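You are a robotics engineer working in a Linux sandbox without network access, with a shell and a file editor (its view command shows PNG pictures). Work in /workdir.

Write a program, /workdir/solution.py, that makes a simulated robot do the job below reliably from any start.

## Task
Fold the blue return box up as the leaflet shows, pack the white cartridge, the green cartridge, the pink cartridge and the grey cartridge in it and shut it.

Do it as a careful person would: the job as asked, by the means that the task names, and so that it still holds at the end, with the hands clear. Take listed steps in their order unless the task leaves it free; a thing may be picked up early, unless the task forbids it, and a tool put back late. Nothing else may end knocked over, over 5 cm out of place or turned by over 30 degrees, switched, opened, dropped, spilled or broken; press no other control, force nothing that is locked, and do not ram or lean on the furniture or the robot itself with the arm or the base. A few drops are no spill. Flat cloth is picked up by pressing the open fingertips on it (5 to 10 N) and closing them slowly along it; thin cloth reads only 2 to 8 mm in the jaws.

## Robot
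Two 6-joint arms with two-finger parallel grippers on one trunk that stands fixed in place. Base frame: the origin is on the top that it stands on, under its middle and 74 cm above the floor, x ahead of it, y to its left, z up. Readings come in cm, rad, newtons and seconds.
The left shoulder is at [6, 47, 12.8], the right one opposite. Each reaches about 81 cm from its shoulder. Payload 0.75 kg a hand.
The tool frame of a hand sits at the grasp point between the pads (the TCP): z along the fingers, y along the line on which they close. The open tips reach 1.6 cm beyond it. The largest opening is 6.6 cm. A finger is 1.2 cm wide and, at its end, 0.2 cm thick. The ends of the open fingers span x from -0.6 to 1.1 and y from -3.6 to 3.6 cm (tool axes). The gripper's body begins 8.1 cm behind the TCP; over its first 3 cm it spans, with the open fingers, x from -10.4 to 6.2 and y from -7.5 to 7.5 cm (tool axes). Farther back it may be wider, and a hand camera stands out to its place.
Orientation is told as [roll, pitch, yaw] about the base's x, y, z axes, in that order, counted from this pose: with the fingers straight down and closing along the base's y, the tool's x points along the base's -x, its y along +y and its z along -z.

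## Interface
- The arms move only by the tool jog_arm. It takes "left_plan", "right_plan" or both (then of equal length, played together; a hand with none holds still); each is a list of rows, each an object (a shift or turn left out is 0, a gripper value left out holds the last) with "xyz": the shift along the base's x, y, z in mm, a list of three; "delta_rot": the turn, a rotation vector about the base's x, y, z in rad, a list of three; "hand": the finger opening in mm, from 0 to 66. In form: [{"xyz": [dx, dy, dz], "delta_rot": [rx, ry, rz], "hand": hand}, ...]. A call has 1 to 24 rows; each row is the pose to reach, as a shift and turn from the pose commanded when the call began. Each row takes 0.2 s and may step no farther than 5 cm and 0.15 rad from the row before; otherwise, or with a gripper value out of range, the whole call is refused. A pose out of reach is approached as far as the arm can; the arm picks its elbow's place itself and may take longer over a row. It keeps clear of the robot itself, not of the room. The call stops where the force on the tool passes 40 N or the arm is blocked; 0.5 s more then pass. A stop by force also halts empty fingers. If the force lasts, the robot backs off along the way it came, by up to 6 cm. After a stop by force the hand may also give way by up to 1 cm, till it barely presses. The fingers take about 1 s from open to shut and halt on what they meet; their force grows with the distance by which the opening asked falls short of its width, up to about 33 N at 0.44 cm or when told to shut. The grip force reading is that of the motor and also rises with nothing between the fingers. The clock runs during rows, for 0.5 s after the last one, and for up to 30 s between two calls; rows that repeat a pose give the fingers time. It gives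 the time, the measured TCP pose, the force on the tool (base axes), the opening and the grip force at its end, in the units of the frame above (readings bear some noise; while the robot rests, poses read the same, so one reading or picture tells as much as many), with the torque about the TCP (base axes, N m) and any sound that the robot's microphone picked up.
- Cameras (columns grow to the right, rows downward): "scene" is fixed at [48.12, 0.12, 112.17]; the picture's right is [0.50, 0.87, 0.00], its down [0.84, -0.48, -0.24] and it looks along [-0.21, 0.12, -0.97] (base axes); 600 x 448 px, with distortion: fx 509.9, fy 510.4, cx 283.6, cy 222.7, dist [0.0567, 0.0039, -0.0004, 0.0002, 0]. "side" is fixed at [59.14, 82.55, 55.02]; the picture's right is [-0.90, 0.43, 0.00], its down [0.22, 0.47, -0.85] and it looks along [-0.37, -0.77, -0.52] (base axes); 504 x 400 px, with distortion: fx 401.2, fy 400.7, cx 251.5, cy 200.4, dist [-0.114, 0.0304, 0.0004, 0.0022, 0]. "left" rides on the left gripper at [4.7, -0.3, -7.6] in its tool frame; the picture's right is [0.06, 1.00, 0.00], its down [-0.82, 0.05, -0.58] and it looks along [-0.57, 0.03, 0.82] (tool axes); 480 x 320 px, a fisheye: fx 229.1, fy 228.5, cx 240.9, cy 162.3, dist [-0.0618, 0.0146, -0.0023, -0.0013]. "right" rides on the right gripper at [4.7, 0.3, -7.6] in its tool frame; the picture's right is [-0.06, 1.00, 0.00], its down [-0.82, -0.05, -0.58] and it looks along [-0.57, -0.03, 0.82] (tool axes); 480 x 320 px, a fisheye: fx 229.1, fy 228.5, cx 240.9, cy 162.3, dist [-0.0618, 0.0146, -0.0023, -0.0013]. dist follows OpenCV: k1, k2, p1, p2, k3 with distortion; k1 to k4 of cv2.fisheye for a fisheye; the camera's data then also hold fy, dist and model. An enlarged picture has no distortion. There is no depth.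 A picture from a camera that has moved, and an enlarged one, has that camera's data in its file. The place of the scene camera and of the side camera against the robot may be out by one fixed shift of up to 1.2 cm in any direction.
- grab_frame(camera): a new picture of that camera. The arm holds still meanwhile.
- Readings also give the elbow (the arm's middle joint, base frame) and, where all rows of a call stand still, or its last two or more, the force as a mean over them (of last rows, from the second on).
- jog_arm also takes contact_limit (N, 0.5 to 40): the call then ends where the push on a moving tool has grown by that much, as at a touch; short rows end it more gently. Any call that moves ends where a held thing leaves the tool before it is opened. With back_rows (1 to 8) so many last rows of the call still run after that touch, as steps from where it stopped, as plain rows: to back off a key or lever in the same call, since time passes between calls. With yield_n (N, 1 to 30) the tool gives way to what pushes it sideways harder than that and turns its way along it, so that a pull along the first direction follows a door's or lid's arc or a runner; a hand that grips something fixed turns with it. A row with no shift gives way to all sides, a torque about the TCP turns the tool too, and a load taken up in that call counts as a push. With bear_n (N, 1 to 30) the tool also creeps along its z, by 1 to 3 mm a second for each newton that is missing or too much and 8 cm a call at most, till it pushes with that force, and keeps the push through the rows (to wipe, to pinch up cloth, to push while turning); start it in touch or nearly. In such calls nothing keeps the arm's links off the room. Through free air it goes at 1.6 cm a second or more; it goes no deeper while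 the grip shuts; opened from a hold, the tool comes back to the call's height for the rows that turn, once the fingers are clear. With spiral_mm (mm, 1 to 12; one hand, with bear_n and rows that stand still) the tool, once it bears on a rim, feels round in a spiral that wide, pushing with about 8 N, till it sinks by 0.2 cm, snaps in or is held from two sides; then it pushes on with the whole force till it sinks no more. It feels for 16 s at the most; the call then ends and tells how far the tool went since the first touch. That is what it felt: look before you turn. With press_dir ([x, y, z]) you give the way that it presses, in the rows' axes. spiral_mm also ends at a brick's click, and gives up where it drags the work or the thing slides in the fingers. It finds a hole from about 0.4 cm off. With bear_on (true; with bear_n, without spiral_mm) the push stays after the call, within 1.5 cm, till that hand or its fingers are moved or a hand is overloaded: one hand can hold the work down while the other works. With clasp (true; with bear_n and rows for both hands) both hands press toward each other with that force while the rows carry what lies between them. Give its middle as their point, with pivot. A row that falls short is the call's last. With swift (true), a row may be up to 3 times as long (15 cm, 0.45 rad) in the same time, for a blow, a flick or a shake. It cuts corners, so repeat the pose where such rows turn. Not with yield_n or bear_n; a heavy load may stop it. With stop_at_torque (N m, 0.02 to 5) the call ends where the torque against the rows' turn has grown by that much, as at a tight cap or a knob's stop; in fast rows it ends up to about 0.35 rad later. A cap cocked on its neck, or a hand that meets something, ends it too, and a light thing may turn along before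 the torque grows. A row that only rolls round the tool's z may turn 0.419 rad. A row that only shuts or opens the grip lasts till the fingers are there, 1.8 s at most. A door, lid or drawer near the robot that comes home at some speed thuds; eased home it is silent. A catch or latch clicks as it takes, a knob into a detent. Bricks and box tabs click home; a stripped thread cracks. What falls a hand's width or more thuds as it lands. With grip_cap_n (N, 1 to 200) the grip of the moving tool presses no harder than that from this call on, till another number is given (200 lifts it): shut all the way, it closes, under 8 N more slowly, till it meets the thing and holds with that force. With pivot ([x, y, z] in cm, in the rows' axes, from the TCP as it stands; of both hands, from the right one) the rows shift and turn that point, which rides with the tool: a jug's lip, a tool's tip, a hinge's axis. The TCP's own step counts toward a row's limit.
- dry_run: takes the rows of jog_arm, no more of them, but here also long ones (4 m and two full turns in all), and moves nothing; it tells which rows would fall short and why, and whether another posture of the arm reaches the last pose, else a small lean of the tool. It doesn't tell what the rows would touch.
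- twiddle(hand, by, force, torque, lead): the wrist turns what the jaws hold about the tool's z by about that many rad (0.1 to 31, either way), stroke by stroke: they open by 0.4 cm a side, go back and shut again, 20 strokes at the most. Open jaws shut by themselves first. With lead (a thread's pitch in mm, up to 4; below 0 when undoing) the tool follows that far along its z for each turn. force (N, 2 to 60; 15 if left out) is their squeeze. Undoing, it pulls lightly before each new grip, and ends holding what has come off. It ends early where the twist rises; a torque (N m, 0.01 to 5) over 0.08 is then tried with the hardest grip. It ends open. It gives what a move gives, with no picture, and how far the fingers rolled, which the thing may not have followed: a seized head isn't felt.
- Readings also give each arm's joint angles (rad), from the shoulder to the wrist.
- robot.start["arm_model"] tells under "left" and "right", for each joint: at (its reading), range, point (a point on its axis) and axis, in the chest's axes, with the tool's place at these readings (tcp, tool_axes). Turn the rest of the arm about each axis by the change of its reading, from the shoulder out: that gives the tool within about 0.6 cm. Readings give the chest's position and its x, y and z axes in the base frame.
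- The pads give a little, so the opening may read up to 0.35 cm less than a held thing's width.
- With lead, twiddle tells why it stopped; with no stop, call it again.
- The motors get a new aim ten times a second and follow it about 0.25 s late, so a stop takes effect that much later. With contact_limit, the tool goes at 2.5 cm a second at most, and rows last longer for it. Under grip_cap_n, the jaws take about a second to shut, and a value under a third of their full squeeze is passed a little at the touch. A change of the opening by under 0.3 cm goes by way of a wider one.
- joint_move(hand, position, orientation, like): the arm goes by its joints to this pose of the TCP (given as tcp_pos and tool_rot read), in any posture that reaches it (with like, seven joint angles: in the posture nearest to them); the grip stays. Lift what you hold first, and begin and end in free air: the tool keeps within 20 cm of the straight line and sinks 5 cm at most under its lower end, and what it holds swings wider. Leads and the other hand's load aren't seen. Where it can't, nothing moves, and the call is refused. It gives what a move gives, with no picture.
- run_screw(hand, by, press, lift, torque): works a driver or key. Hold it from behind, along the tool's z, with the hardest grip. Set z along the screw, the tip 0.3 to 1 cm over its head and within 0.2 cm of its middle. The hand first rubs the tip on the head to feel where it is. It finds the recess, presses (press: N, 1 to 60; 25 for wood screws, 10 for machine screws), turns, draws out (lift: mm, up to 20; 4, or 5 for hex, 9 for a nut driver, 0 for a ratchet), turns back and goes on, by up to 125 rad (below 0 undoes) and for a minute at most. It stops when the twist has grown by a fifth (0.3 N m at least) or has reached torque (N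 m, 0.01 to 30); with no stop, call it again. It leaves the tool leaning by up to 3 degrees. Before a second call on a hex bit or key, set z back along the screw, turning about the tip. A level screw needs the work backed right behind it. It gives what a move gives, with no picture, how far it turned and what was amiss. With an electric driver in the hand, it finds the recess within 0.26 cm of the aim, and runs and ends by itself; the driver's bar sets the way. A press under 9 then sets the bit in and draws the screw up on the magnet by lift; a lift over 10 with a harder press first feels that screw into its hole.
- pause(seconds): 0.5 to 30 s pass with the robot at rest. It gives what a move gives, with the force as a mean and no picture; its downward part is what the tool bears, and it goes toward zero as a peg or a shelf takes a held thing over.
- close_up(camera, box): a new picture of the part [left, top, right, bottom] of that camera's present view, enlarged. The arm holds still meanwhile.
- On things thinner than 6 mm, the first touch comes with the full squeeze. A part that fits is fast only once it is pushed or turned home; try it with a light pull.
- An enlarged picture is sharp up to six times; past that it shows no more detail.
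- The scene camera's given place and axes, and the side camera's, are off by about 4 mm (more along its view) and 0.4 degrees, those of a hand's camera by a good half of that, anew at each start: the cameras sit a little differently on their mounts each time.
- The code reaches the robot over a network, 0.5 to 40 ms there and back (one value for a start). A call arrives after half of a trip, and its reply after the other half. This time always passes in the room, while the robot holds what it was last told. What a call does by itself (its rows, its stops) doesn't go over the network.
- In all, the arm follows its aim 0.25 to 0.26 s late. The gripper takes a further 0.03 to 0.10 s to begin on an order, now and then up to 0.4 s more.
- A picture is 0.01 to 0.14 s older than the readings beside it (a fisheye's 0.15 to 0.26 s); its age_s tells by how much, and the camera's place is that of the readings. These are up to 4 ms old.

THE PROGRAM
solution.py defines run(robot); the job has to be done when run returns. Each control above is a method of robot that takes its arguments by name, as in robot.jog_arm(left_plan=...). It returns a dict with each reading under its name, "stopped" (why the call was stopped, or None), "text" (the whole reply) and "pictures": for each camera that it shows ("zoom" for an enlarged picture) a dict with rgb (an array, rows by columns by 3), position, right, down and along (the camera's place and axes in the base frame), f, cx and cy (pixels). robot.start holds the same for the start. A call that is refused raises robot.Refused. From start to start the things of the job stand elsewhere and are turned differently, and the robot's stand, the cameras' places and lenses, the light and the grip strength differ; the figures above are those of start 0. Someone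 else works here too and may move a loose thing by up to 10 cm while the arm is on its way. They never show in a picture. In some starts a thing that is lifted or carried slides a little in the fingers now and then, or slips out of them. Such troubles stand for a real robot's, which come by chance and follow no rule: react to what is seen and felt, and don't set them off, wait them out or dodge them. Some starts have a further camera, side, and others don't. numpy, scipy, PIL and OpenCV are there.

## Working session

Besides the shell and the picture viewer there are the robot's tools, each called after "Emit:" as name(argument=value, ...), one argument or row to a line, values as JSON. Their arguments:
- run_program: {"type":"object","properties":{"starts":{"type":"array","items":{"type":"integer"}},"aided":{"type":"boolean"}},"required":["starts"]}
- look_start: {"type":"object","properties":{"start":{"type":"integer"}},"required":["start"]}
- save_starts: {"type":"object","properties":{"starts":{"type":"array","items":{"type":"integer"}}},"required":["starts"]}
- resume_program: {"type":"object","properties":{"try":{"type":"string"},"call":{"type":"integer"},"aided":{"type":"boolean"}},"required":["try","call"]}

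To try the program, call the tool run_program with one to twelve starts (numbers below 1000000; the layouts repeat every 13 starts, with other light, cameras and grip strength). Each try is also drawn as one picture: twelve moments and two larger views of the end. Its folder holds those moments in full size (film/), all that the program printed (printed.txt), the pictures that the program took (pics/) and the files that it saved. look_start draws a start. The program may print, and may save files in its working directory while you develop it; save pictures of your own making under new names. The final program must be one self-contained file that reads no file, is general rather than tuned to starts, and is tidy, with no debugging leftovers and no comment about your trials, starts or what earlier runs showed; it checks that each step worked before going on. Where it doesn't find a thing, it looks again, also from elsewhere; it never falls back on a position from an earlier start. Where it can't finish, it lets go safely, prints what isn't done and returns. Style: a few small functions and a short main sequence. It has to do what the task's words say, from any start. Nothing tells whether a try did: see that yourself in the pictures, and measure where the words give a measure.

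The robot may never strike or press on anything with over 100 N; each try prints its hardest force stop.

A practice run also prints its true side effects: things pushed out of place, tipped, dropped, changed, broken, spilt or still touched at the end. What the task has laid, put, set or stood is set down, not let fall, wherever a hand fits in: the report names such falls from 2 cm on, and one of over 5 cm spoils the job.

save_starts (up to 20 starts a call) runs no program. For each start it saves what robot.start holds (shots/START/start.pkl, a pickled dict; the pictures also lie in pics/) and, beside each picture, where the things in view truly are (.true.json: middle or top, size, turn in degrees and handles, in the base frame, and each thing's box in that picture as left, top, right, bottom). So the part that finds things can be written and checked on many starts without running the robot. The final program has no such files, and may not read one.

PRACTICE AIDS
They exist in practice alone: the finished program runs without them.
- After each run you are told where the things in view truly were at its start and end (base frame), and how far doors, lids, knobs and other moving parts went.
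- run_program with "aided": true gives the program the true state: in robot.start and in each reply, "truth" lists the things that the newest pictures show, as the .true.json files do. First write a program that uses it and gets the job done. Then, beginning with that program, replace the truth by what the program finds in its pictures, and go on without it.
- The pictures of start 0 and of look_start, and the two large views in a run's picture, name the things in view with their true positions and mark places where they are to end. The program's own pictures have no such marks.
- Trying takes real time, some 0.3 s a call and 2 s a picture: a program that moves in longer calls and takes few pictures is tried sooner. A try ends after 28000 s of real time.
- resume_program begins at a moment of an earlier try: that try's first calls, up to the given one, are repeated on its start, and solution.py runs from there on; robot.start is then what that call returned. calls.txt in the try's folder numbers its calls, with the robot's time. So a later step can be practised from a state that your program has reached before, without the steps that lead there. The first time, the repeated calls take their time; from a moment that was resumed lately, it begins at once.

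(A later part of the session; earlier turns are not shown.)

Emit:
run_program(
  starts=[26,27,28,29,30,31,32,35],
  aided=true,
)

```text
start 26: the program ran to its end; ended at 1057 s after 854 calls; force stops 2, the hardest at 42 N; side effects: none; picture: runs/092_start26/film.png
truly, at the start (base frame, cm): blue return box middle [26.3, -10.1, 0.2], turned 69.0 degrees; white cartridge middle [33.4, 44.7, 1.5], turned 168.0 degrees; blue return box inside top [26.0, -9.9, 0.3], turned 69.0 degrees; green cartridge middle [31.7, 38.2, 1.5], turned 162.0 degrees; pink cartridge middle [30.0, 31.8, 1.5], turned 168.0 degrees; grey cartridge middle [28.3, 25.3, 1.5], turned 162.0 degrees; blue return box left front ear middle [30.5, -26.1, 0.2], turned to -0.0 degrees (shut 90.0, open 0.0); blue return box left inner wall middle [18.9, -29.6, 0.2], turned to 0.0 degrees (shut 90.0, open 0.0); small filter tray middle [30.8, 35.0, 0.6], turned 165.0 degrees; blue return box left wall top middle [20.1, -26.4, 0.2], turned to 0.0 degrees (shut 90.0, open 0.0); blue return box left outer wall middle [21.3, -23.2, 0.2], turned to 0.0 degrees (shut 90.0, open 0.0); blue return box front wall middle [35.5, -13.6, 0.2], turned to 0.0 degrees (shut 90.0, open 0.0); blue return box left back ear middle [12.5, -19.2, 0.2], turned to 0.0 degrees (shut 90.0, open 0.0)
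truly, at the end (base frame, cm): blue return box middle [27.4, -4.3, 0.2], turned 85.0 degrees; white cartridge middle [24.3, -8.9, 1.4], turned 176.0 degrees; blue return box inside top [27.0, -4.3, 0.3], turned 85.0 degrees; green cartridge middle [24.6, -2.5, 1.4], turned 176.0 degrees; pink cartridge middle [30.1, -6.3, 1.4], turned 176.0 degrees; grey cartridge middle [30.5, 0.3, 1.4], turned 175.0 degrees; small filter tray middle [30.8, 35.0, 0.6], turned 165.0 degrees; blue return box left wall top middle [26.5, -14.8, 6.4], turned to 93.7 degrees (shut 90.0, open 0.0); blue return box left outer wall middle [26.4, -15.1, 3.3], turned to 89.6 degrees (shut 90.0, open 0.0); blue return box left front ear middle [30.1, -15.1, 3.2], turned to 89.6 degrees (shut 90.0, open 0.0); blue return box left inner wall middle [26.5, -14.4, 3.3], turned to 85.6 degrees (shut 90.0, open 0.0); blue return box left lid wing middle [26.6, -13.8, 3.9], turned to 94.8 degrees (shut 90.0, open 0.0); blue return box left back ear middle [22.9, -14.5, 3.1], turned to 89.6 degrees (shut 90.0, open 0.0); blue return box right wall top middle [28.4, 6.2, 6.5], turned to 90.7 degrees (shut 90.0, open 0.0); blue return box right outer wall middle [28.4, 6.5, 3.3], turned to 89.6 degrees (shut 90.0, open 0.0); blue return box right back ear middle [24.8, 6.5, 3.1], turned to 89.6 degrees (shut 90.0, open 0.0)
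truly, parts that move: blue return box left front ear turns from 90 (shut) to 0 (open) degrees: -0 at the start, -15.9 to 121.5 on the way, 89.6 at the end; blue return box left inner wall turns from 90 (shut) to 0 (open) degrees: 0 at the start, 0 to 110.9 on the way, 85.6 at the end; blue return box left wall top turns from 90 (shut) to 0 (open) degrees: 0 at the start, -0.4 to 98.8 on the way, 93.7 at the end; blue return box left outer wall turns from 90 (shut) to 0 (open) degrees: 0 at the start, -2.7 to 90.5 on the way, 89.6 at the end; blue return box front wall turns from 90 (shut) to 0 (open) degrees: 0 at the start, 0 to 92.2 on the way, 89.2 at the end; blue return box left back ear turns from 90 (shut) to 0 (open) degrees: 0 at the start, -7.6 to 124.2 on the way, 89.6 at the end; blue return box left lid wing turns from 90 (shut) to 0 (open) degrees: 0 at the start, 0 to 172 on the way, 94.8 at the end; blue return box back wall turns from 90 (shut) to 0 (open) degrees: -0 at the start, -0 to 92.1 on the way, 91.2 at the end
Trying again: the end flap does not stay up.
Trying again: the end wall springs open.
calls 854

start 27: the program ran to its end; ended at 341 s after 231 calls; force stops 2, the hardest at 40 N; side effects: none; picture: runs/092_start27/film.png
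truly, at the start (base frame, cm): blue return box middle [24.1, -5.6, 0.2], turned 91.0 degrees; white cartridge middle [12.6, 25.0, 1.5], turned -71.0 degrees; blue return box inside top [23.7, -5.6, 0.3], turned 91.0 degrees; green cartridge middle [19.0, 26.8, 1.5], turned -77.0 degrees; pink cartridge middle [25.5, 28.7, 1.5], turned -71.0 degrees; grey cartridge middle [31.9, 30.5, 1.5], turned -77.0 degrees; small filter tray middle [22.3, 27.8, 0.6], turned -74.0 degrees; blue return box left inner wall middle [24.7, -26.5, 0.2], turned to 0.0 degrees (shut 90.0, open 0.0); blue return box left wall top middle [24.6, -23.0, 0.2], turned to 0.0 degrees (shut 90.0, open 0.0); blue return box left front ear middle [34.1, -18.8, 0.2], turned to -0.0 degrees (shut 90.0, open 0.0); blue return box left outer wall middle [24.5, -19.6, 0.2], turned to 0.0 degrees (shut 90.0, open 0.0); blue return box right inner wall middle [23.6, 15.4, 0.2], turned to 0.0 degrees (shut 90.0, open 0.0); blue return box left back ear middle [14.8, -19.3, 0.2], turned to 0.0 degrees (shut 90.0, open 0.0); blue return box right wall top middle [23.7, 11.9, 0.2], turned to 0.0 degrees (shut 90.0, open 0.0)
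truly, at the end (base frame, cm): blue return box middle [30.4, -22.5, 0.2], turned 89.0 degrees; white cartridge middle [12.6, 25.0, 1.5], turned -71.0 degrees; blue return box inside top [30.0, -22.4, 0.3], turned 89.0 degrees; green cartridge middle [19.0, 26.8, 1.5], turned -77.0 degrees; pink cartridge middle [25.5, 28.7, 1.5], turned -71.0 degrees; grey cartridge middle [31.9, 30.5, 1.5], turned -77.0 degrees; blue return box left lid wing middle [18.0, -34.4, 11.8], turned to 0.2 degrees (shut 90.0, open 0.0); blue return box left back ear middle [22.3, -35.8, 2.9], turned to -1.0 degrees (shut 90.0, open 0.0); blue return box left inner wall middle [30.2, -43.4, 0.2], turned to 0.1 degrees (shut 90.0, open 0.0); blue return box tuck flap middle [14.2, -22.3, 20.0], turned to -0.0 degrees (shut 90.0, open 0.0); blue return box left wall top middle [30.3, -39.9, 0.2], turned to -0.1 degrees (shut 90.0, open 0.0); blue return box left front ear middle [37.7, -36.0, 3.1], turned to -5.3 degrees (shut 90.0, open 0.0); blue return box left outer wall middle [30.3, -36.5, 0.2], turned to 0.2 degrees (shut 90.0, open 0.0); blue return box lid middle [18.2, -22.3, 11.7], turned to -0.3 degrees (shut 90.0, open 0.0); small filter tray middle [22.3, 27.8, 0.6], turned -74.0 degrees; blue return box back wall middle [22.4, -22.4, 3.0], turned to 64.4 degrees (shut 90.0, open 0.0)
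truly, parts that move: blue return box left inner wall turns from 90 (shut) to 0 (open) degrees: 0 at the start, 0 to 2.5 on the way, 0.1 at the end; blue return box left wall top turns from 90 (shut) to 0 (open) degrees: 0 at the start, -0.4 to 1.4 on the way, -0.1 at the end; blue return box left front ear turns from 90 (shut) to 0 (open) degrees: -0 at the start, -18.8 to 1 on the way, -5.3 at the end; blue return box left outer wall turns from 90 (shut) to 0 (open) degrees: 0 at the start, -5.1 to 0.4 on the way, 0.2 at the end; blue return box right inner wall turns from 90 (shut) to 0 (open) degrees: 0 at the start, 0 to 37.4 on the way, 25.8 at the end; blue return box left back ear turns from 90 (shut) to 0 (open) degrees: 0 at the start, -8.9 to 0.5 on the way, -1 at the end; blue return box right wall top turns from 90 (shut) to 0 (open) degrees: 0 at the start, -1.2 to 27.5 on the way, 27.5 at the end; blue return box left lid wing turns from 90 (shut) to 0 (open) degrees: 0 at the start, 0 to 0.2 on the way, 0.2 at the end
Trying again: the end flap does not stay up.
Trying again: the end flap does not stay up.
Stopped: the end flap does not stay up. Not done: the left end wall, the right end wall, packing, the lid's wings, shutting the lid.
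calls 231

start 28: the program ran to its end; ended at 591 s after 569 calls; force stops 2, the hardest at 40 N; side effects: none; picture: runs/092_start28/film.png
truly, at the start (base frame, cm): blue return box middle [22.8, -6.9, 0.2], turned 80.0 degrees; white cartridge middle [34.0, 44.6, 1.5], turned -175.0 degrees; blue return box inside top [22.4, -6.8, 0.3], turned 80.0 degrees; green cartridge middle [34.2, 37.9, 1.5], turned 179.0 degrees; pink cartridge middle [34.5, 31.2, 1.5], turned -175.0 degrees; grey cartridge middle [34.7, 24.5, 1.5], turned 179.0 degrees; small filter tray middle [34.4, 34.6, 0.6], turned -178.0 degrees; blue return box left front ear middle [30.1, -21.8, 0.2], turned to -0.0 degrees (shut 90.0, open 0.0); blue return box left inner wall middle [19.3, -27.5, 0.2], turned to 0.0 degrees (shut 90.0, open 0.0); blue return box left wall top middle [19.9, -24.1, 0.2], turned to 0.0 degrees (shut 90.0, open 0.0); blue return box left outer wall middle [20.4, -20.7, 0.2], turned to 0.0 degrees (shut 90.0, open 0.0); blue return box front wall middle [32.4, -8.5, 0.2], turned to 0.0 degrees (shut 90.0, open 0.0); blue return box right inner wall middle [26.2, 13.7, 0.2], turned to 0.0 degrees (shut 90.0, open 0.0)
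truly, at the end (base frame, cm): blue return box middle [28.6, -2.8, 0.2], turned 89.0 degrees; white cartridge middle [34.0, 44.6, 1.5], turned -175.0 degrees; blue return box inside top [28.2, -2.8, 0.3], turned 89.0 degrees; green cartridge middle [34.2, 37.9, 1.5], turned 179.0 degrees; pink cartridge middle [34.5, 31.2, 1.5], turned -175.0 degrees; grey cartridge middle [34.7, 24.5, 1.5], turned 179.0 degrees; small filter tray middle [34.4, 34.6, 0.6], turned -178.0 degrees; blue return box left inner wall middle [28.3, -23.8, 0.3], turned to 0.1 degrees (shut 90.0, open 0.0); blue return box left lid wing middle [17.4, -14.7, 12.3], turned to 1.0 degrees (shut 90.0, open 0.0); blue return box left wall top middle [28.4, -20.3, 0.2], turned to 0.1 degrees (shut 90.0, open 0.0); blue return box left back ear middle [23.3, -14.4, 3.9], turned to 66.3 degrees (shut 90.0, open 0.0); blue return box left front ear middle [33.1, -15.1, 3.5], turned to 56.0 degrees (shut 90.0, open 0.0); blue return box left outer wall middle [28.4, -16.8, 0.2], turned to 0.5 degrees (shut 90.0, open 0.0); blue return box right wall top middle [28.9, 11.9, 5.4], turned to 31.8 degrees (shut 90.0, open 0.0); blue return box right lid wing middle [17.6, 9.4, 12.3], turned to -3.1 degrees (shut 90.0, open 0.0); blue return box right inner wall middle [28.8, 9.0, 6.8], turned to 77.6 degrees (shut 90.0, open 0.0)
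truly, parts that move: blue return box left front ear turns from 90 (shut) to 0 (open) degrees: -0 at the start, -17.2 to 75.7 on the way, 56 at the end; blue return box left inner wall turns from 90 (shut) to 0 (open) degrees: 0 at the start, 0 to 2.8 on the way, 0.1 at the end; blue return box left wall top turns from 90 (shut) to 0 (open) degrees: 0 at the start, -0.4 to 1.6 on the way, 0.1 at the end; blue return box left outer wall turns from 90 (shut) to 0 (open) degrees: 0 at the start, -5.7 to 2.5 on the way, 0.5 at the end; blue return box front wall turns from 90 (shut) to 0 (open) degrees: 0 at the start, 0 to 92.2 on the way, 80.8 at the end; blue return box right inner wall turns from 90 (shut) to 0 (open) degrees: 0 at the start, -0.1 to 138.7 on the way, 77.6 at the end; blue return box left back ear turns from 90 (shut) to 0 (open) degrees: 0 at the start, -9 to 124.3 on the way, 66.3 at the end; blue return box left lid wing turns from 90 (shut) to 0 (open) degrees: 0 at the start, 0 to 1.4 on the way, 1 at the end
Trying again: the end flap does not stay up.
Trying again: the end wall springs open.
Trying again: the end wall springs open.
Stopped: the end wall springs open. Not done: the left end wall, the right end wall, packing, the lid's wings, shutting the lid.
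calls 569

start 29: the program ran to its end; ended at 641 s after 584 calls; force stops 2, the hardest at 40 N; side effects: none; picture: runs/092_start29/film.png
truly, at the start (base frame, cm): blue return box middle [25.6, -5.8, 0.2], turned 63.0 degrees; white cartridge middle [29.5, 45.2, 1.5], turned -153.0 degrees; blue return box inside top [25.3, -5.6, 0.3], turned 63.0 degrees; green cartridge middle [32.2, 39.1, 1.5], turned -159.0 degrees; pink cartridge middle [35.0, 33.0, 1.5], turned -153.0 degrees; grey cartridge middle [37.8, 26.9, 1.5], turned -159.0 degrees; small filter tray middle [33.6, 36.1, 0.6], turned -156.0 degrees; blue return box left front ear middle [28.1, -22.2, 0.2], turned to -0.0 degrees (shut 90.0, open 0.0); blue return box right inner wall middle [35.2, 12.8, 0.2], turned to 0.0 degrees (shut 90.0, open 0.0); blue return box left inner wall middle [16.1, -24.4, 0.2], turned to 0.0 degrees (shut 90.0, open 0.0); blue return box left wall top middle [17.6, -21.3, 0.2], turned to 0.0 degrees (shut 90.0, open 0.0); blue return box right back ear middle [23.2, 10.6, 0.2], turned to 0.0 degrees (shut 90.0, open 0.0); blue return box right lid wing middle [13.7, 13.9, 0.2], turned to 0.0 degrees (shut 90.0, open 0.0); blue return box right wall top middle [33.6, 9.8, 0.2], turned to 0.0 degrees (shut 90.0, open 0.0); blue return box left outer wall middle [19.2, -18.2, 0.2], turned to 0.0 degrees (shut 90.0, open 0.0); blue return box front wall middle [34.3, -10.3, 0.2], turned to 0.0 degrees (shut 90.0, open 0.0)
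truly, at the end (base frame, cm): blue return box middle [29.0, -2.8, 0.2], turned 87.0 degrees; white cartridge middle [29.5, 45.2, 1.5], turned -153.0 degrees; blue return box inside top [28.6, -2.8, 0.3], turned 87.0 degrees; green cartridge middle [32.2, 39.1, 1.5], turned -159.0 degrees; pink cartridge middle [35.0, 33.0, 1.5], turned -153.0 degrees; grey cartridge middle [37.8, 26.9, 1.5], turned -159.0 degrees; small filter tray middle [33.6, 36.1, 0.6], turned -156.0 degrees; blue return box left inner wall middle [27.7, -23.7, 0.3], turned to 0.0 degrees (shut 90.0, open 0.0); blue return box left lid wing middle [16.4, -14.1, 12.0], turned to 0.5 degrees (shut 90.0, open 0.0); blue return box left wall top middle [27.9, -20.2, 0.2], turned to 0.8 degrees (shut 90.0, open 0.0); blue return box left back ear middle [23.0, -14.3, 4.0], turned to 62.6 degrees (shut 90.0, open 0.0); blue return box left front ear middle [33.0, -15.3, 3.5], turned to 53.8 degrees (shut 90.0, open 0.0); blue return box left outer wall middle [28.1, -16.8, 0.2], turned to 0.7 degrees (shut 90.0, open 0.0); blue return box right lid wing middle [18.0, 9.9, 12.1], turned to 5.3 degrees (shut 90.0, open 0.0); blue return box right wall top middle [29.9, 12.0, 5.4], turned to 29.0 degrees (shut 90.0, open 0.0); blue return box right inner wall middle [29.7, 9.1, 6.8], turned to 79.7 degrees (shut 90.0, open 0.0)
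truly, parts that move: blue return box left front ear turns from 90 (shut) to 0 (open) degrees: -0 at the start, -13.6 to 70.5 on the way, 53.8 at the end; blue return box right inner wall turns from 90 (shut) to 0 (open) degrees: 0 at the start, 0 to 136.6 on the way, 79.7 at the end; blue return box left inner wall turns from 90 (shut) to 0 (open) degrees: 0 at the start, 0 to 0.8 on the way, 0 at the end; blue return box left wall top turns from 90 (shut) to 0 (open) degrees: 0 at the start, -0.4 to 0.8 on the way, 0.8 at the end; blue return box right back ear turns from 90 (shut) to 0 (open) degrees: 0 at the start, -21.3 to 126 on the way, 88.3 at the end; blue return box right lid wing turns from 90 (shut) to 0 (open) degrees: 0 at the start, -2.8 to 5.3 on the way, 5.3 at the end; blue return box right wall top turns from 90 (shut) to 0 (open) degrees: 0 at the start, 0 to 58.4 on the way, 29 at the end; blue return box left outer wall turns from 90 (shut) to 0 (open) degrees: 0 at the start, -1.9 to 2.7 on the way, 0.7 at the end
Trying again: the flat box did not slide to its place.
Trying again: the end flap does not stay up.
Trying again: the end wall springs open.
Trying again: the end wall springs open.
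Stopped: the end wall springs open. Not done: the left end wall, the right end wall, packing, the lid's wings, shutting the lid.
calls 584

start 30: the program ran to its end; ended at 651 s after 533 calls; force stops 1, the hardest at 40 N; side effects: none; picture: runs/092_start30/film.png
truly, at the start (base frame, cm): blue return box middle [24.5, -1.9, 0.2], turned 71.0 degrees; white cartridge middle [17.7, 34.9, 1.5], turned -85.0 degrees; blue return box inside top [24.1, -1.8, 0.3], turned 71.0 degrees; green cartridge middle [24.4, 35.1, 1.5], turned -91.0 degrees; pink cartridge middle [31.1, 35.3, 1.5], turned -85.0 degrees; grey cartridge middle [37.8, 35.5, 1.5], turned -91.0 degrees; small filter tray middle [27.7, 35.2, 0.6], turned -88.0 degrees; blue return box right inner wall middle [31.4, 17.8, 0.2], turned to 0.0 degrees (shut 90.0, open 0.0); blue return box right wall top middle [30.3, 14.6, 0.2], turned to 0.0 degrees (shut 90.0, open 0.0); blue return box right outer wall middle [29.1, 11.3, 0.2], turned to 0.0 degrees (shut 90.0, open 0.0); blue return box right back ear middle [19.8, 14.0, 0.2], turned to 0.0 degrees (shut 90.0, open 0.0); blue return box left front ear middle [29.1, -17.8, 0.2], turned to -0.0 degrees (shut 90.0, open 0.0); blue return box right front ear middle [38.1, 7.6, 0.2], turned to -0.0 degrees (shut 90.0, open 0.0); blue return box right lid wing middle [10.0, 16.0, 0.2], turned to 0.0 degrees (shut 90.0, open 0.0); blue return box left inner wall middle [17.5, -21.7, 0.2], turned to 0.0 degrees (shut 90.0, open 0.0); blue return box left wall top middle [18.7, -18.4, 0.2], turned to 0.0 degrees (shut 90.0, open 0.0)
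truly, at the end (base frame, cm): blue return box middle [31.4, -8.1, 0.2], turned 81.0 degrees; white cartridge middle [17.7, 34.9, 1.5], turned -85.0 degrees; blue return box inside top [31.1, -8.0, 0.3], turned 81.0 degrees; green cartridge middle [24.4, 35.1, 1.5], turned -91.0 degrees; pink cartridge middle [31.1, 35.3, 1.5], turned -85.0 degrees; grey cartridge middle [37.8, 35.5, 1.5], turned -91.0 degrees; small filter tray middle [27.7, 35.2, 0.6], turned -88.0 degrees; blue return box left inner wall middle [28.0, -28.7, 0.2], turned to 0.0 degrees (shut 90.0, open 0.0); blue return box left lid wing middle [17.9, -18.0, 12.1], turned to 7.4 degrees (shut 90.0, open 0.0); blue return box left wall top middle [28.6, -25.3, 0.2], turned to -0.1 degrees (shut 90.0, open 0.0); blue return box left back ear middle [24.7, -18.1, 4.1], turned to 79.9 degrees (shut 90.0, open 0.0); blue return box left outer wall middle [29.2, -21.9, 0.2], turned to 0.4 degrees (shut 90.0, open 0.0); blue return box left front ear middle [34.5, -19.4, 4.0], turned to 87.1 degrees (shut 90.0, open 0.0); blue return box tuck flap middle [15.6, -5.4, 20.1], turned to -0.2 degrees (shut 90.0, open 0.0); blue return box lid middle [19.7, -6.1, 11.8], turned to -5.0 degrees (shut 90.0, open 0.0); blue return box right lid wing middle [21.8, 5.7, 12.0], turned to 4.6 degrees (shut 90.0, open 0.0)
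truly, parts that move: blue return box right inner wall turns from 90 (shut) to 0 (open) degrees: 0 at the start, -20 to 122.6 on the way, 71.8 at the end; blue return box right wall top turns from 90 (shut) to 0 (open) degrees: 0 at the start, -10.6 to 58.7 on the way, 30.8 at the end; blue return box right outer wall turns from 90 (shut) to 0 (open) degrees: 0 at the start, -0.3 to 90.5 on the way, 51.7 at the end; blue return box right back ear turns from 90 (shut) to 0 (open) degrees: 0 at the start, -21.2 to 122.5 on the way, 88.6 at the end; blue return box left front ear turns from 90 (shut) to 0 (open) degrees: -0 at the start, -17.1 to 148.3 on the way, 87.1 at the end; blue return box right front ear turns from 90 (shut) to 0 (open) degrees: -0 at the start, -20.9 to 98 on the way, 86 at the end; blue return box right lid wing turns from 90 (shut) to 0 (open) degrees: 0 at the start, 0 to 4.6 on the way, 4.6 at the end; blue return box left inner wall turns from 90 (shut) to 0 (open) degrees: 0 at the start, 0 to 1.9 on the way, 0 at the end
Trying again: the flat box did not slide to its place.
Trying again: the end flap does not stay up.
Trying again: the end wall springs open.
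Trying again: the end wall's tabs have not clicked home.
Stopped: the end wall springs open. Not done: the left end wall, the right end wall, packing, the lid's wings, shutting the lid.
calls 533

start 31: the program ran to its end; ended at 1143 s after 899 calls; force stops 3, the hardest at 40 N; side effects: none; picture: runs/092_start31/film.png
truly, at the start (base frame, cm): blue return box middle [24.2, -4.3, 0.2], turned 99.0 degrees; white cartridge middle [29.7, 25.7, 1.5], turned 16.0 degrees; blue return box inside top [23.8, -4.4, 0.3], turned 99.0 degrees; green cartridge middle [28.2, 32.3, 1.5], turned 10.0 degrees; pink cartridge middle [26.7, 38.8, 1.5], turned 16.0 degrees; grey cartridge middle [25.3, 45.3, 1.5], turned 10.0 degrees; blue return box front wall middle [33.9, -2.8, 0.2], turned to 0.0 degrees (shut 90.0, open 0.0); blue return box right front ear middle [31.6, 10.5, 0.2], turned to -0.0 degrees (shut 90.0, open 0.0); blue return box right outer wall middle [22.0, 9.5, 0.2], turned to 0.0 degrees (shut 90.0, open 0.0); blue return box right wall top middle [21.4, 12.9, 0.2], turned to 0.0 degrees (shut 90.0, open 0.0); blue return box back wall middle [14.5, -5.9, 0.2], turned to -0.0 degrees (shut 90.0, open 0.0); blue return box right inner wall middle [20.8, 16.3, 0.2], turned to 0.0 degrees (shut 90.0, open 0.0); blue return box right back ear middle [12.5, 7.4, 0.2], turned to 0.0 degrees (shut 90.0, open 0.0); blue return box left front ear middle [35.9, -16.1, 0.2], turned to -0.0 degrees (shut 90.0, open 0.0); blue return box left outer wall middle [26.5, -18.2, 0.2], turned to 0.0 degrees (shut 90.0, open 0.0); blue return box left wall top middle [27.0, -21.6, 0.2], turned to 0.0 degrees (shut 90.0, open 0.0)
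truly, at the end (base frame, cm): blue return box middle [27.4, -3.0, 0.2], turned 81.0 degrees; white cartridge middle [22.9, -8.1, 1.4], turned -10.0 degrees; blue return box inside top [27.0, -2.9, 0.3], turned 81.0 degrees; green cartridge middle [24.0, -1.4, 1.4], turned -10.0 degrees; pink cartridge middle [29.1, -5.7, 1.4], turned -12.0 degrees; grey cartridge middle [30.1, 0.8, 1.4], turned -10.0 degrees; small filter tray middle [27.5, 35.5, 0.6], turned 13.0 degrees; blue return box left lid wing middle [24.4, -11.9, 11.4], turned to 101.4 degrees (shut 90.0, open 0.0); blue return box left wall top middle [25.7, -13.4, 6.4], turned to 93.7 degrees (shut 90.0, open 0.0); blue return box left outer wall middle [25.7, -13.7, 3.3], turned to 89.6 degrees (shut 90.0, open 0.0); blue return box left front ear middle [29.3, -13.9, 3.2], turned to 89.6 degrees (shut 90.0, open 0.0); blue return box left inner wall middle [25.8, -13.0, 3.3], turned to 85.6 degrees (shut 90.0, open 0.0); blue return box left back ear middle [22.2, -12.8, 3.1], turned to 89.6 degrees (shut 90.0, open 0.0); blue return box tuck flap middle [28.3, -3.1, 20.3], turned to 11.9 degrees (shut 90.0, open 0.0); blue return box right lid wing middle [27.3, 6.3, 11.4], turned to 103.5 degrees (shut 90.0, open 0.0); blue return box right wall top middle [29.1, 7.4, 6.5], turned to 84.6 degrees (shut 90.0, open 0.0)
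truly, parts that move: blue return box front wall turns from 90 (shut) to 0 (open) degrees: 0 at the start, 0 to 92.2 on the way, 90.4 at the end; blue return box right front ear turns from 90 (shut) to 0 (open) degrees: -0 at the start, -22.1 to 101.8 on the way, 89.6 at the end; blue return box right outer wall turns from 90 (shut) to 0 (open) degrees: 0 at the start, -1.3 to 90.8 on the way, 89.6 at the end; blue return box right wall top turns from 90 (shut) to 0 (open) degrees: 0 at the start, -11.4 to 98.2 on the way, 84.6 at the end; blue return box back wall turns from 90 (shut) to 0 (open) degrees: -0 at the start, -0 to 92 on the way, 91.2 at the end; blue return box right inner wall turns from 90 (shut) to 0 (open) degrees: 0 at the start, -29.3 to 115.2 on the way, 94.7 at the end; blue return box right back ear turns from 90 (shut) to 0 (open) degrees: 0 at the start, -21.3 to 125.1 on the way, 89.6 at the end; blue return box left front ear turns from 90 (shut) to 0 (open) degrees: -0 at the start, -18.7 to 124.1 on the way, 89.6 at the end
Trying again: the end flap does not stay up.
Trying again: the end wall springs open.
Trying again: the fingers have missed the tuck flap.
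Trying again: the fingers have missed the tuck flap.
Stopped: the fingers have missed the tuck flap. Not done: shutting the lid.
calls 899

start 32: the program ran to its end; ended at 377 s after 257 calls; force stops 2, the hardest at 40 N; side effects: none; picture: runs/092_start32/film.png
truly, at the start (base frame, cm): blue return box middle [26.6, -2.1, 0.2], turned 98.0 degrees; white cartridge middle [36.8, 40.4, 1.5], turned 115.0 degrees; blue return box inside top [26.2, -2.2, 0.3], turned 98.0 degrees; green cartridge middle [30.6, 37.9, 1.5], turned 109.0 degrees; pink cartridge middle [24.4, 35.3, 1.5], turned 115.0 degrees; grey cartridge middle [18.2, 32.8, 1.5], turned 109.0 degrees; small filter tray middle [27.5, 36.6, 0.6], turned 112.0 degrees; blue return box left inner wall middle [29.6, -22.8, 0.2], turned to 0.0 degrees (shut 90.0, open 0.0); blue return box right inner wall middle [23.6, 18.6, 0.2], turned to 0.0 degrees (shut 90.0, open 0.0); blue return box left wall top middle [29.1, -19.4, 0.2], turned to 0.0 degrees (shut 90.0, open 0.0); blue return box right wall top middle [24.1, 15.2, 0.2], turned to 0.0 degrees (shut 90.0, open 0.0); blue return box right front ear middle [34.3, 12.6, 0.2], turned to -0.0 degrees (shut 90.0, open 0.0); blue return box left outer wall middle [28.6, -16.0, 0.2], turned to 0.0 degrees (shut 90.0, open 0.0); blue return box left front ear middle [38.1, -14.1, 0.2], turned to -0.0 degrees (shut 90.0, open 0.0); blue return box right outer wall middle [24.6, 11.7, 0.2], turned to 0.0 degrees (shut 90.0, open 0.0); blue return box left back ear middle [18.9, -16.8, 0.2], turned to 0.0 degrees (shut 90.0, open 0.0)
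truly, at the end (base frame, cm): blue return box middle [30.0, -22.7, 0.2], turned 90.0 degrees; white cartridge middle [36.8, 40.4, 1.5], turned 115.0 degrees; blue return box inside top [29.6, -22.7, 0.3], turned 90.0 degrees; green cartridge middle [30.6, 37.9, 1.5], turned 109.0 degrees; pink cartridge middle [24.4, 35.3, 1.5], turned 115.0 degrees; grey cartridge middle [18.2, 32.8, 1.5], turned 109.0 degrees; blue return box left lid wing middle [17.6, -34.7, 11.8], turned to 0.2 degrees (shut 90.0, open 0.0); blue return box left back ear middle [21.9, -36.2, 2.9], turned to -0.8 degrees (shut 90.0, open 0.0); blue return box tuck flap middle [13.7, -22.7, 20.0], turned to -0.0 degrees (shut 90.0, open 0.0); blue return box left inner wall middle [29.9, -43.6, 0.2], turned to 0.1 degrees (shut 90.0, open 0.0); blue return box left wall top middle [29.9, -40.2, 0.2], turned to -0.1 degrees (shut 90.0, open 0.0); blue return box lid middle [17.7, -22.7, 11.7], turned to -0.2 degrees (shut 90.0, open 0.0); blue return box left front ear middle [37.4, -36.2, 3.1], turned to -5.1 degrees (shut 90.0, open 0.0); blue return box left outer wall middle [30.0, -36.7, 0.2], turned to 0.1 degrees (shut 90.0, open 0.0); small filter tray middle [27.5, 36.6, 0.6], turned 112.0 degrees; blue return box back wall middle [22.0, -22.7, 3.0], turned to 64.1 degrees (shut 90.0, open 0.0)
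truly, parts that move: blue return box left inner wall turns from 90 (shut) to 0 (open) degrees: 0 at the start, 0 to 2.2 on the way, 0.1 at the end; blue return box right inner wall turns from 90 (shut) to 0 (open) degrees: 0 at the start, 0 to 42.2 on the way, 24.3 at the end; blue return box left wall top turns from 90 (shut) to 0 (open) degrees: 0 at the start, -0.5 to 1.3 on the way, -0.1 at the end; blue return box right wall top turns from 90 (shut) to 0 (open) degrees: 0 at the start, -0.1 to 32.6 on the way, 28.8 at the end; blue return box right front ear turns from 90 (shut) to 0 (open) degrees: -0 at the start, -20.2 to 73.3 on the way, 72.8 at the end; blue return box left outer wall turns from 90 (shut) to 0 (open) degrees: 0 at the start, -4.5 to 0.3 on the way, 0.1 at the end; blue return box left front ear turns from 90 (shut) to 0 (open) degrees: -0 at the start, -18.3 to 1 on the way, -5.1 at the end; blue return box right outer wall turns from 90 (shut) to 0 (open) degrees: 0 at the start, -1.1 to 5.1 on the way, 5.1 at the end
Trying again: the flat box did not slide to its place.
Trying again: the end flap does not stay up.
Trying again: the end flap does not stay up.
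Stopped: the end flap does not stay up. Not done: the left end wall, the right end wall, packing, the lid's wings, shutting the lid.
calls 257

start 35: the program ran to its end; ended at 1127 s after 840 calls; force stops 2, the hardest at 40 N; side effects: none; picture: runs/092_start35/film.png
truly, at the start (base frame, cm): blue return box middle [25.5, -5.5, 0.2], turned 64.0 degrees; white cartridge middle [30.4, 46.5, 1.5], turned 166.0 degrees; blue return box inside top [25.1, -5.4, 0.3], turned 64.0 degrees; green cartridge middle [28.5, 40.1, 1.5], turned 160.0 degrees; pink cartridge middle [26.6, 33.7, 1.5], turned 166.0 degrees; grey cartridge middle [24.6, 27.3, 1.5], turned 160.0 degrees; small filter tray middle [27.5, 36.9, 0.6], turned 163.0 degrees; blue return box left front ear middle [28.4, -21.9, 0.2], turned to -0.0 degrees (shut 90.0, open 0.0); blue return box left inner wall middle [16.4, -24.4, 0.2], turned to 0.0 degrees (shut 90.0, open 0.0); blue return box right inner wall middle [34.5, 13.3, 0.2], turned to 0.0 degrees (shut 90.0, open 0.0); blue return box left wall top middle [17.9, -21.3, 0.2], turned to 0.0 degrees (shut 90.0, open 0.0); blue return box right wall top middle [33.0, 10.2, 0.2], turned to 0.0 degrees (shut 90.0, open 0.0); blue return box right back ear middle [22.6, 10.8, 0.2], turned to 0.0 degrees (shut 90.0, open 0.0); blue return box left outer wall middle [19.4, -18.1, 0.2], turned to 0.0 degrees (shut 90.0, open 0.0); blue return box right lid wing middle [13.0, 13.8, 0.2], turned to 0.0 degrees (shut 90.0, open 0.0); blue return box right outer wall middle [31.5, 7.1, 0.2], turned to 0.0 degrees (shut 90.0, open 0.0)
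truly, at the end (base frame, cm): blue return box middle [28.8, -4.4, 0.2], turned 86.0 degrees; white cartridge middle [25.7, -9.9, 1.4], turned 178.0 degrees; blue return box inside top [28.4, -4.4, 0.3], turned 86.0 degrees; green cartridge middle [26.0, -3.1, 1.4], turned 178.0 degrees; pink cartridge middle [30.9, -7.2, 1.4], turned 176.0 degrees; grey cartridge middle [32.0, -0.3, 1.4], turned 177.0 degrees; small filter tray middle [27.5, 36.9, 0.6], turned 163.0 degrees; blue return box left lid wing middle [26.7, -13.8, 11.4], turned to 93.5 degrees (shut 90.0, open 0.0); blue return box left wall top middle [28.1, -14.9, 6.4], turned to 93.4 degrees (shut 90.0, open 0.0); blue return box left outer wall middle [28.1, -15.2, 3.3], turned to 89.6 degrees (shut 90.0, open 0.0); blue return box left front ear middle [31.7, -15.1, 3.1], turned to 89.6 degrees (shut 90.0, open 0.0); blue return box left inner wall middle [28.1, -14.5, 3.3], turned to 85.9 degrees (shut 90.0, open 0.0); blue return box left back ear middle [24.5, -14.6, 3.1], turned to 89.6 degrees (shut 90.0, open 0.0); blue return box tuck flap middle [29.7, -4.5, 20.3], turned to 13.2 degrees (shut 90.0, open 0.0); blue return box right lid wing middle [27.9, 4.8, 11.4], turned to 103.5 degrees (shut 90.0, open 0.0); blue return box right wall top middle [29.5, 6.1, 6.4], turned to 91.3 degrees (shut 90.0, open 0.0)
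truly, parts that move: blue return box left front ear turns from 90 (shut) to 0 (open) degrees: -0 at the start, -16.5 to 95.9 on the way, 89.6 at the end; blue return box left inner wall turns from 90 (shut) to 0 (open) degrees: 0 at the start, 0 to 110.7 on the way, 85.9 at the end; blue return box right inner wall turns from 90 (shut) to 0 (open) degrees: 0 at the start, -20.1 to 110.7 on the way, 88.1 at the end; blue return box left wall top turns from 90 (shut) to 0 (open) degrees: 0 at the start, -0.5 to 98.1 on the way, 93.4 at the end; blue return box right wall top turns from 90 (shut) to 0 (open) degrees: 0 at the start, -9.8 to 98.6 on the way, 91.3 at the end; blue return box right back ear turns from 90 (shut) to 0 (open) degrees: 0 at the start, -20.7 to 125.5 on the way, 89.6 at the end; blue return box left outer wall turns from 90 (shut) to 0 (open) degrees: 0 at the start, -4.1 to 90.5 on the way, 89.6 at the end; blue return box right lid wing turns from 90 (shut) to 0 (open) degrees: 0 at the start, -1.9 to 172 on the way, 103.5 at the end
Trying again: the flat box did not slide to its place.
Trying again: the end flap does not stay up.
Trying again: the cartridge is no longer where it was.
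Trying again: the fingers have missed the tuck flap.
Trying again: the fingers have missed the tuck flap.
Stopped: the fingers have missed the tuck flap. Not done: shutting the lid.
calls 840
```

```bash
cd /workdir/dev/n; for s in 26 27 28; do echo "== $s"; ./lg.sh 092_start$s | awk '/>> pry_end/{f=1} /drag/{if(f)exit} f' | grep -v ">> look_at\|>> raise" | head -17 | cut -c1-140; done; for s in 31 35; do echo "== $s"; ./lg.sh 092_start$s | awk '/>> tuck_in/{f=1} f' | grep -v ">>" | head -12 | cut -c1-150; done;  grep -h "BRANCH\|JOINT" /workdir/runs/092_start26/log.txt | cut -c1-100 | head -20
```

```text
== 26
169 >> pry_end[] t 232
178 bear 2 l tip [23 0.2 3.1] F [1 -1 7] gap 6.5
182 ! stopped in row 5 (left hand): the force on the tool passed its limit at 42 N (the readings are from after the stop)
182 lag [0.4 0.5 1.3] l tip [19.9 0 6.5] F [1 -2 0] gap 4.15
183 ! stopped in row 4 (left hand): the force on the tool passed its limit at 40 N (the readings are from after the stop)
183 lag [10.3 0.1 -7.3] l tip [18.9 -0.4 3.7] F [6 -9 -5] gap 6.57
184 lag [-0.3 0.1 1.5] l tip [24.7 -0.4 11.3] F [7 -10 -3] gap 6.56
187 look l [28.1 -21.1 93.8] MOVED 3.2 B=66/65 o+=-0/-1 t+=11/1 i+=14/25
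187 FAILED raise_flap the end flap does not stay up
187 FAILED pry_end the end flap does not stay up
187 >> pry_end[] t 258
198 bear 2 l tip [23.1 -0.1 3.1] F [0 2 9] gap 6.55
207 look l [28.1 -21.1 93.4] B=66/60 L=3 fe+=74/90 o+=41/41 t+=12/5 i+=17/26
== 27
166 >> pry_end[] t 228
178 bear 2 l tip [23 -0 3.1] F [2 -1 7] gap 6.53
182 ! stopped in row 5 (left hand): the force on the tool passed its limit at 40 N (the readings are from after the stop)
182 lag [1 0.2 0.3] l tip [20.5 -0.3 5.5] F [2 2 1] gap 4.33
183 ! stopped in row 4 (left hand): the force on the tool passed its limit at 40 N (the readings are from after the stop)
183 lag [10.5 -0.5 -7.3] l tip [19.1 -1 3.7] F [7 -10 -5] gap 6.61
184 lag [-0.3 -0.3 1.6] l tip [24.7 -0.8 11.3] F [8 -10 -3] gap 6.61
187 look l [29.2 -20.6 90.8] MOVED 3.2 o+=1/-1 t+=10/2 i+=12/24
187 FAILED raise_flap the end flap does not stay up
187 FAILED pry_end the end flap does not stay up
187 >> pry_end[] t 257
195 bear 2 l tip [23.1 -0.1 3.1] F [2 -2 5] gap 6.54
204 look l [29.1 -20.5 90] o+=3/2 t+=25/26 i+=24/26
204 FAILED raise_flap the end flap does not stay up
204 FAILED pry_end the end flap does not stay up
204 >> pry_end[] t 284
214 bear 2 l tip [23 0.1 3.1] F [3 -3 4] gap 6.51
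== 28
169 >> pry_end[] t 235
180 bear 2 l tip [23.1 0.1 3.1] F [2 0 7] gap 6.55
184 ! stopped in row 5 (left hand): the force on the tool passed its limit at 40 N (the readings are from after the stop)
184 lag [1 0.3 0.5] l tip [20.5 -0.2 5.7] F [1 -0 1] gap 4.31
185 ! stopped in row 4 (left hand): the force on the tool passed its limit at 40 N (the readings are from after the stop)
185 lag [10.6 -0.5 -6.4] l tip [19.1 -1 4.7] F [5 -7 -4] gap 6.62
186 lag [-0.4 -0.2 1.2] l tip [24.7 -0.7 10.9] F [8 -10 -4] gap 6.62
189 look l [27.7 -21.5 90.4] MOVED 3.0 B=67/66 L=2 o+=0/-1 t+=12/1 i+=15/28
189 FAILED raise_flap the end flap does not stay up
189 FAILED pry_end the end flap does not stay up
189 >> pry_end[] t 263
201 bear 2 l tip [23.2 0.1 3.1] F [-1 4 9] gap 6.55
210 look l [27.7 -21.4 90.5] B=67/61 fe+=75/90 o+=36/42 t+=23/4 i+=19/29
== 31
835 look lr [26.5 -4 84.2] MOVED 2.1 B=83/91 L=35/34 w+=170/172 T=-4/0
841 lag [-0.2 0.2 2.6] r tip [5.9 -0.9 16.4] F [11 10 17] gap 0.0
846 look lr [25.1 -3.5 83.6] L=44/44 T=17/20
846 FAILED push_tuck the fingers have missed the tuck flap
847 FAILED tuck_in the fingers have missed the tuck flap
856 look lr [26.8 -3.9 84.1] tilt 1 L=34/33 T=8/8
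863 lag [-0.2 0.1 3.7] r tip [5.9 -0.9 17.6] F [13 10 24] gap 0.0
868 look lr [26.2 -3.5 83.6] tilt 1 L=38/38 T=21/25
868 FAILED push_tuck the fingers have missed the tuck flap
869 FAILED tuck_in the fingers have missed the tuck flap
878 look lr [26.6 -3.9 84.2] T=10/12
885 lag [-0.2 -0 2.7] r tip [5.9 -1.6 16.2] F [14 10 19] gap 0.0
== 35
777 look lr [28.6 -4.2 83.5] err [-0.7 -0.6 0.5] L=20/25 w+=170/172 T=91/-1
788 look lr [28.9 -3.6 83.5] err [-0.5 0.1 0.5] T=2/-1
788 FAILED push_tuck the fingers have missed the tuck flap
789 FAILED tuck_in the fingers have missed the tuck flap
797 look lr [28.7 -3.7 83.4] err [-0.5 -0.1 0.4] L=37/42 T=1/-0
798 lag [0.1 -0.2 -1] r tip [6.1 -1.7 20.2] F [17 17 7] gap 0.0
803 lag [-0.1 0.2 2.4] r tip [6 -3.1 14.4] F [13 11 14] gap 0.0
808 look lr [28 -3.3 84.5] L=55/55 T=11/7
808 FAILED push_tuck the fingers have missed the tuck flap
809 FAILED tuck_in the fingers have missed the tuck flap
819 look lr [27.9 -3.4 85.9] tilt 5 L=22/22 T=9/1
826 lag [0.2 0.7 3.6] r tip [6.2 -0.7 18.2] F [8 10 21] gap 0.0Exception ignored on flushing sys.stdout:
BrokenPipeError: [Errno 32] Broken pipe
```

```bash
cd /workdir/dev/n; for s in 28 26; do echo "== $s"; ./lg.sh 092_start$s | awk '/>> crease_ears/{f=1} /fold_right_end/{if(f)exit} f' | grep -v ">> look_at\|>> raise" | head -34 | cut -c1-140; done
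```

```text
== 28
263 >> crease_ears['left'] t 385
283 look l [28.6 -3.8 88.6] be+=106 fe+=85 o+=7
283 >> roll_end['left'] t 412
283 >> lift_end['left'] t 412
297 look l [28.7 -3.8 88.7] L=1/-2 o+=91 t+=90/4 i+=90
303 tell l tip [24.4 -0.2 5.7] F [1 -0 6] gap 5.5 f 0.1 [0 -0.1 -0.7] oti -/4/- FB 88/92 ears -/-
310 look l [28.7 -3.9 88.7] o+=91/50
314 tell l tip [18.1 -0.8 5.9] F [-6 6 3] gap 5.5 f 0.1 [0 -0.1 -0.7] oti 50/4/27 FB -/- ears 87/90
318 tell l tip [14.5 -0.8 6.4] F [-6 8 5] gap 5.5 f 0.0 [0 -0.1 -0.7] oti 71/5/30 FB -/- ears 88/90
322 tell l tip [12.4 -0.7 7.2] F [-8 8 4] gap 5.49 f 0.1 [0 -0.1 -0.7] oti 83/5/30 FB -/- ears 89/90
326 tell l tip [11.1 -0.7 7] F [-6 11 3] gap 5.44 f 0.0 [0 -0.1 -0.7] oti 87/8/39 FB -/- ears 89/90
330 tell l tip [10 -0.7 6.3] F [-7 11 5] gap 5.48 f 0.0 [0 -0.1 -0.7] oti 90/13/51 FB -/- ears 90/90
334 tell l tip [9.3 -0.8 5.3] F [-6 8 4] gap 4.64 f 0.6 [0 -0.1 -0.7] oti 90/17/86 FB -/- ears 90/90
338 tell l tip [9.7 -0.8 5.3] F [-3 5 3] gap 4.23 f 0.6 [0 -0.1 -0.7] oti 89/16/102 FB -/- ears 90/90
342 tell l tip [9.8 -0.7 4.5] F [-6 9 2] gap 3.96 f 0.7 [0 -0.1 -0.7] oti 89/15/118 FB -/- ears 90/90
346 tell l tip [9.7 -0.6 3.6] F [-6 11 1] gap 3.96 f 0.7 [0 -0.1 -0.7] oti 89/15/126 FB -/- ears 90/90
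350 tell l tip [10 -0.7 3.1] F [-5 11 1] gap 3.86 f 0.6 [0 -0.1 -0.7] oti 90/14/136 FB -/- ears 90/90
354 tell l tip [10.1 -0.5 3.1] F [-5 9 1] gap 3.28 f 3.0 [0 0 0.3] oti 90/15/139 FB -/- ears 90/90
358 tell l tip [10.5 -0.6 3.2] F [1 -6 -3] gap 2.41 f 8.2 [0 0 0.3] oti 90/31/132 FB -/- ears 90/90
362 tell l tip [10.7 -0.7 3.2] F [5 -11 2] gap 1.78 f 19.5 [0.1 0 -0.7] oti 90/45/128 FB -/- ears 90/90
362 grip 0.0 l tip [10.7 -0.7 3.2] F [5 -11 2] gap 1.78
366 tell l tip [10.8 -0.7 3.3] F [-2 2 -2] gap 1.67 f 10.6 [0.1 0 -0.7] oti 90/50/125 FB -/- ears 90/90
366 grip 0 l tip [10.8 -0.7 3.3] F [-2 2 -2] gap 1.67
370 tell l tip [10.9 -0.9 2.7] F [-1 0 18] gap 1.55 f 10.2 [0.1 0 -0.7] oti 90/55/122 FB -/- ears 90/90
370 bear 18 l tip [10.9 -0.9 2.7] F [-1 0 18] gap 1.55
375 tell l tip [10.5 -1 3.8] F [-2 1 -1] gap 4.39 f 0.2 tilt 1 [0.2 0 -0.7] oti 88/41/113 FB -/- ears 90/90
375 lag [-0.3 -0.1 1.1] l tip [10.5 -1 3.8] F [-2 1 -1] gap 4.39
375 grip 4.38 l tip [10.5 -1 3.8] F [-2 1 -1] gap 4.39
379 tell l tip [11.1 -0.4 9.6] F [8 -15 1] gap 4.35 f 0.1 tilt 1 [0.2 0.1 -0.7] oti 52/29/79 FB -/- ears 87/88
383 tell l tip [22.9 -0.4 10.5] F [-0 -0 4] gap 6.56 f 0.0 tilt 1 [0.2 0.1 -0.7] oti -/29/79 FB 89/92 ears -/-
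386 look l [28.8 -3.8 88.7] tilt 1 o+=50 t+=41/29 i+=63/79 fe-=74/69
386 FAILED roll_end the end wall springs open
386 >> roll_end['left'] t 477
388 look [28.8 -3.8 88.7] tilt 1
== 26
259 >> crease_ears['left'] t 372
261 look [28.8 -3.8 89.1] fe-=73/67
268 look l [28.8 -3.8 89.2] be+=66/63
283 look l [28.9 -3.8 88.9] be+=106 fe+=86 o+=11
283 >> roll_end['left'] t 402
283 >> lift_end['left'] t 402
301 look l [29.1 -4.6 89.2] tilt 1 L=1 o+=41 t+=-4/-0 i+=-1/-2 be-=67/79 fe-=73/82
303 look [29 -4.5 89.3] tilt 1
307 tell l tip [24.3 -0.5 5.7] F [2 -1 5] gap 5.49 f 0.1 tilt 1 [0 0.1 -0.3] oti 36/-0/-2 FB 88/- ears -/-
314 look l [29.1 -4.5 89.1] tilt 1 o+=41/36
318 tell l tip [18.5 -0.3 5.1] F [-8 7 4] gap 5.49 f 0.1 tilt 1 [-0 0.1 -0.1] oti 51/2/4 FB -/- ears 87/88
322 tell l tip [15 -0.4 5.4] F [-8 10 2] gap 5.47 f 0.0 tilt 1 [-0 0.1 -0.1] oti 74/-1/-8 FB -/- ears 88/89
326 tell l tip [12.9 -0.7 6.7] F [-8 17 4] gap 5.43 f 0.1 tilt 5 [0.1 -0.3 -0.1] oti 82/-6/-21 FB -/- ears 89/89
330 tell l tip [11.7 -0.9 6.6] F [-7 22 4] gap 5.42 f 0.1 tilt 5 [0.3 -1.3 -1.1] oti 83/-7/-22 FB 91/- ears 89/89
334 tell l tip [10.9 -1.1 5.7] F [-7 27 8] gap 5.39 f 0.1 tilt 4 [0.4 -2.2 -1.1] oti 83/-12/-18 FB 92/- ears 89/89
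334 lag [0.9 -0.6 -0.4] l tip [10.9 -1.1 5.7] F [-7 27 8] gap 5.39
338 tell l tip [11.4 -2 3.8] F [-5 33 0] gap 4.53 f 0.1 tilt 4 [1 -2.8 -4.1] oti 82/-8/-21 FB 86/- ears 89/89
338 lag [1.9 -1.5 -1.2] l tip [11.4 -2 3.8] F [-5 33 0] gap 4.53
343 tell l tip [12.5 -2.5 2.9] F [0 12 6] gap 6.33 f 0.0 tilt 3 [1.2 -2.9 -5.1] oti 82/-6/-21 FB 86/- ears 88/89
343 lag [1 -0.5 -0.8] l tip [12.5 -2.5 2.9] F [0 12 6] gap 6.33
343 grip 6.6 l tip [12.5 -2.5 2.9] F [0 12 6] gap 6.33
347 tell l tip [11.1 -0.5 9.3] F [-9 15 -4] gap 6.59 f 0.1 tilt 2 [0.8 -2.9 -3.1] oti 90/6/15 FB 86/- ears 90/90
351 tell l tip [23.2 -0.6 9.6] F [2 -2 5] gap 6.59 f 0.0 [0.8 -2.9 -3.1] oti -/1/3 FB 86/90 ears -/-
354 look l [29.8 -7.4 85.6] MOVED 3.1 L=-3/-6 o+=44 t+=2/1 i+=3/3 be-=67/115 fe-=73/86 w-=/4
354 FAILED roll_end the end wall springs open
354 >> roll_end['left'] t 452
360 tell l tip [24.2 -0.3 5.8] F [2 0 5] gap 5.49 f 0.1 [0 0 0.3] oti -/1/3 FB 86/90 ears -/-
371 tell l tip [18.4 -0.3 5.5] F [-8 8 3] gap 5.49 f 0.0 [-0 -0 0.3] oti 54/2/4 FB 86/90 ears 87/88
375 tell l tip [14.8 -0.3 5.9] F [-8 9 3] gap 5.49 f 0.0 [-0 -0 0.3] oti 76/2/4 FB 86/- ears 88/89
379 tell l tip [12.5 -0.4 6.8] F [-9 10 2] gap 5.5 f 0.0 [-0 -0 0.3] oti 90/2/4 FB 86/- ears 90/90
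383 tell l tip [11.3 -0.4 6.5] F [-8 14 2] gap 5.47 f 0.0 [-0 -0 0.3] oti 90/12/25 FB 86/- ears 90/90
387 tell l tip [10.1 -0.6 6] F [-8 13 5] gap 5.49 f 0.0 [-0 -0 0.3] oti 90/31/32 FB 86/- ears 90/90
391 tell l tip [9.4 -0.6 5.1] F [-8 11 2] gap 4.61 f 1.1 [-0 -0 0.3] oti 90/62/40 FB 86/- ears 90/90
395 tell l tip [9.8 -0.6 5] F [-8 13 1] gap 4.24 f 0.8 [-0 -0 0.3] oti 88/79/39 FB 86/- ears 89/90
```

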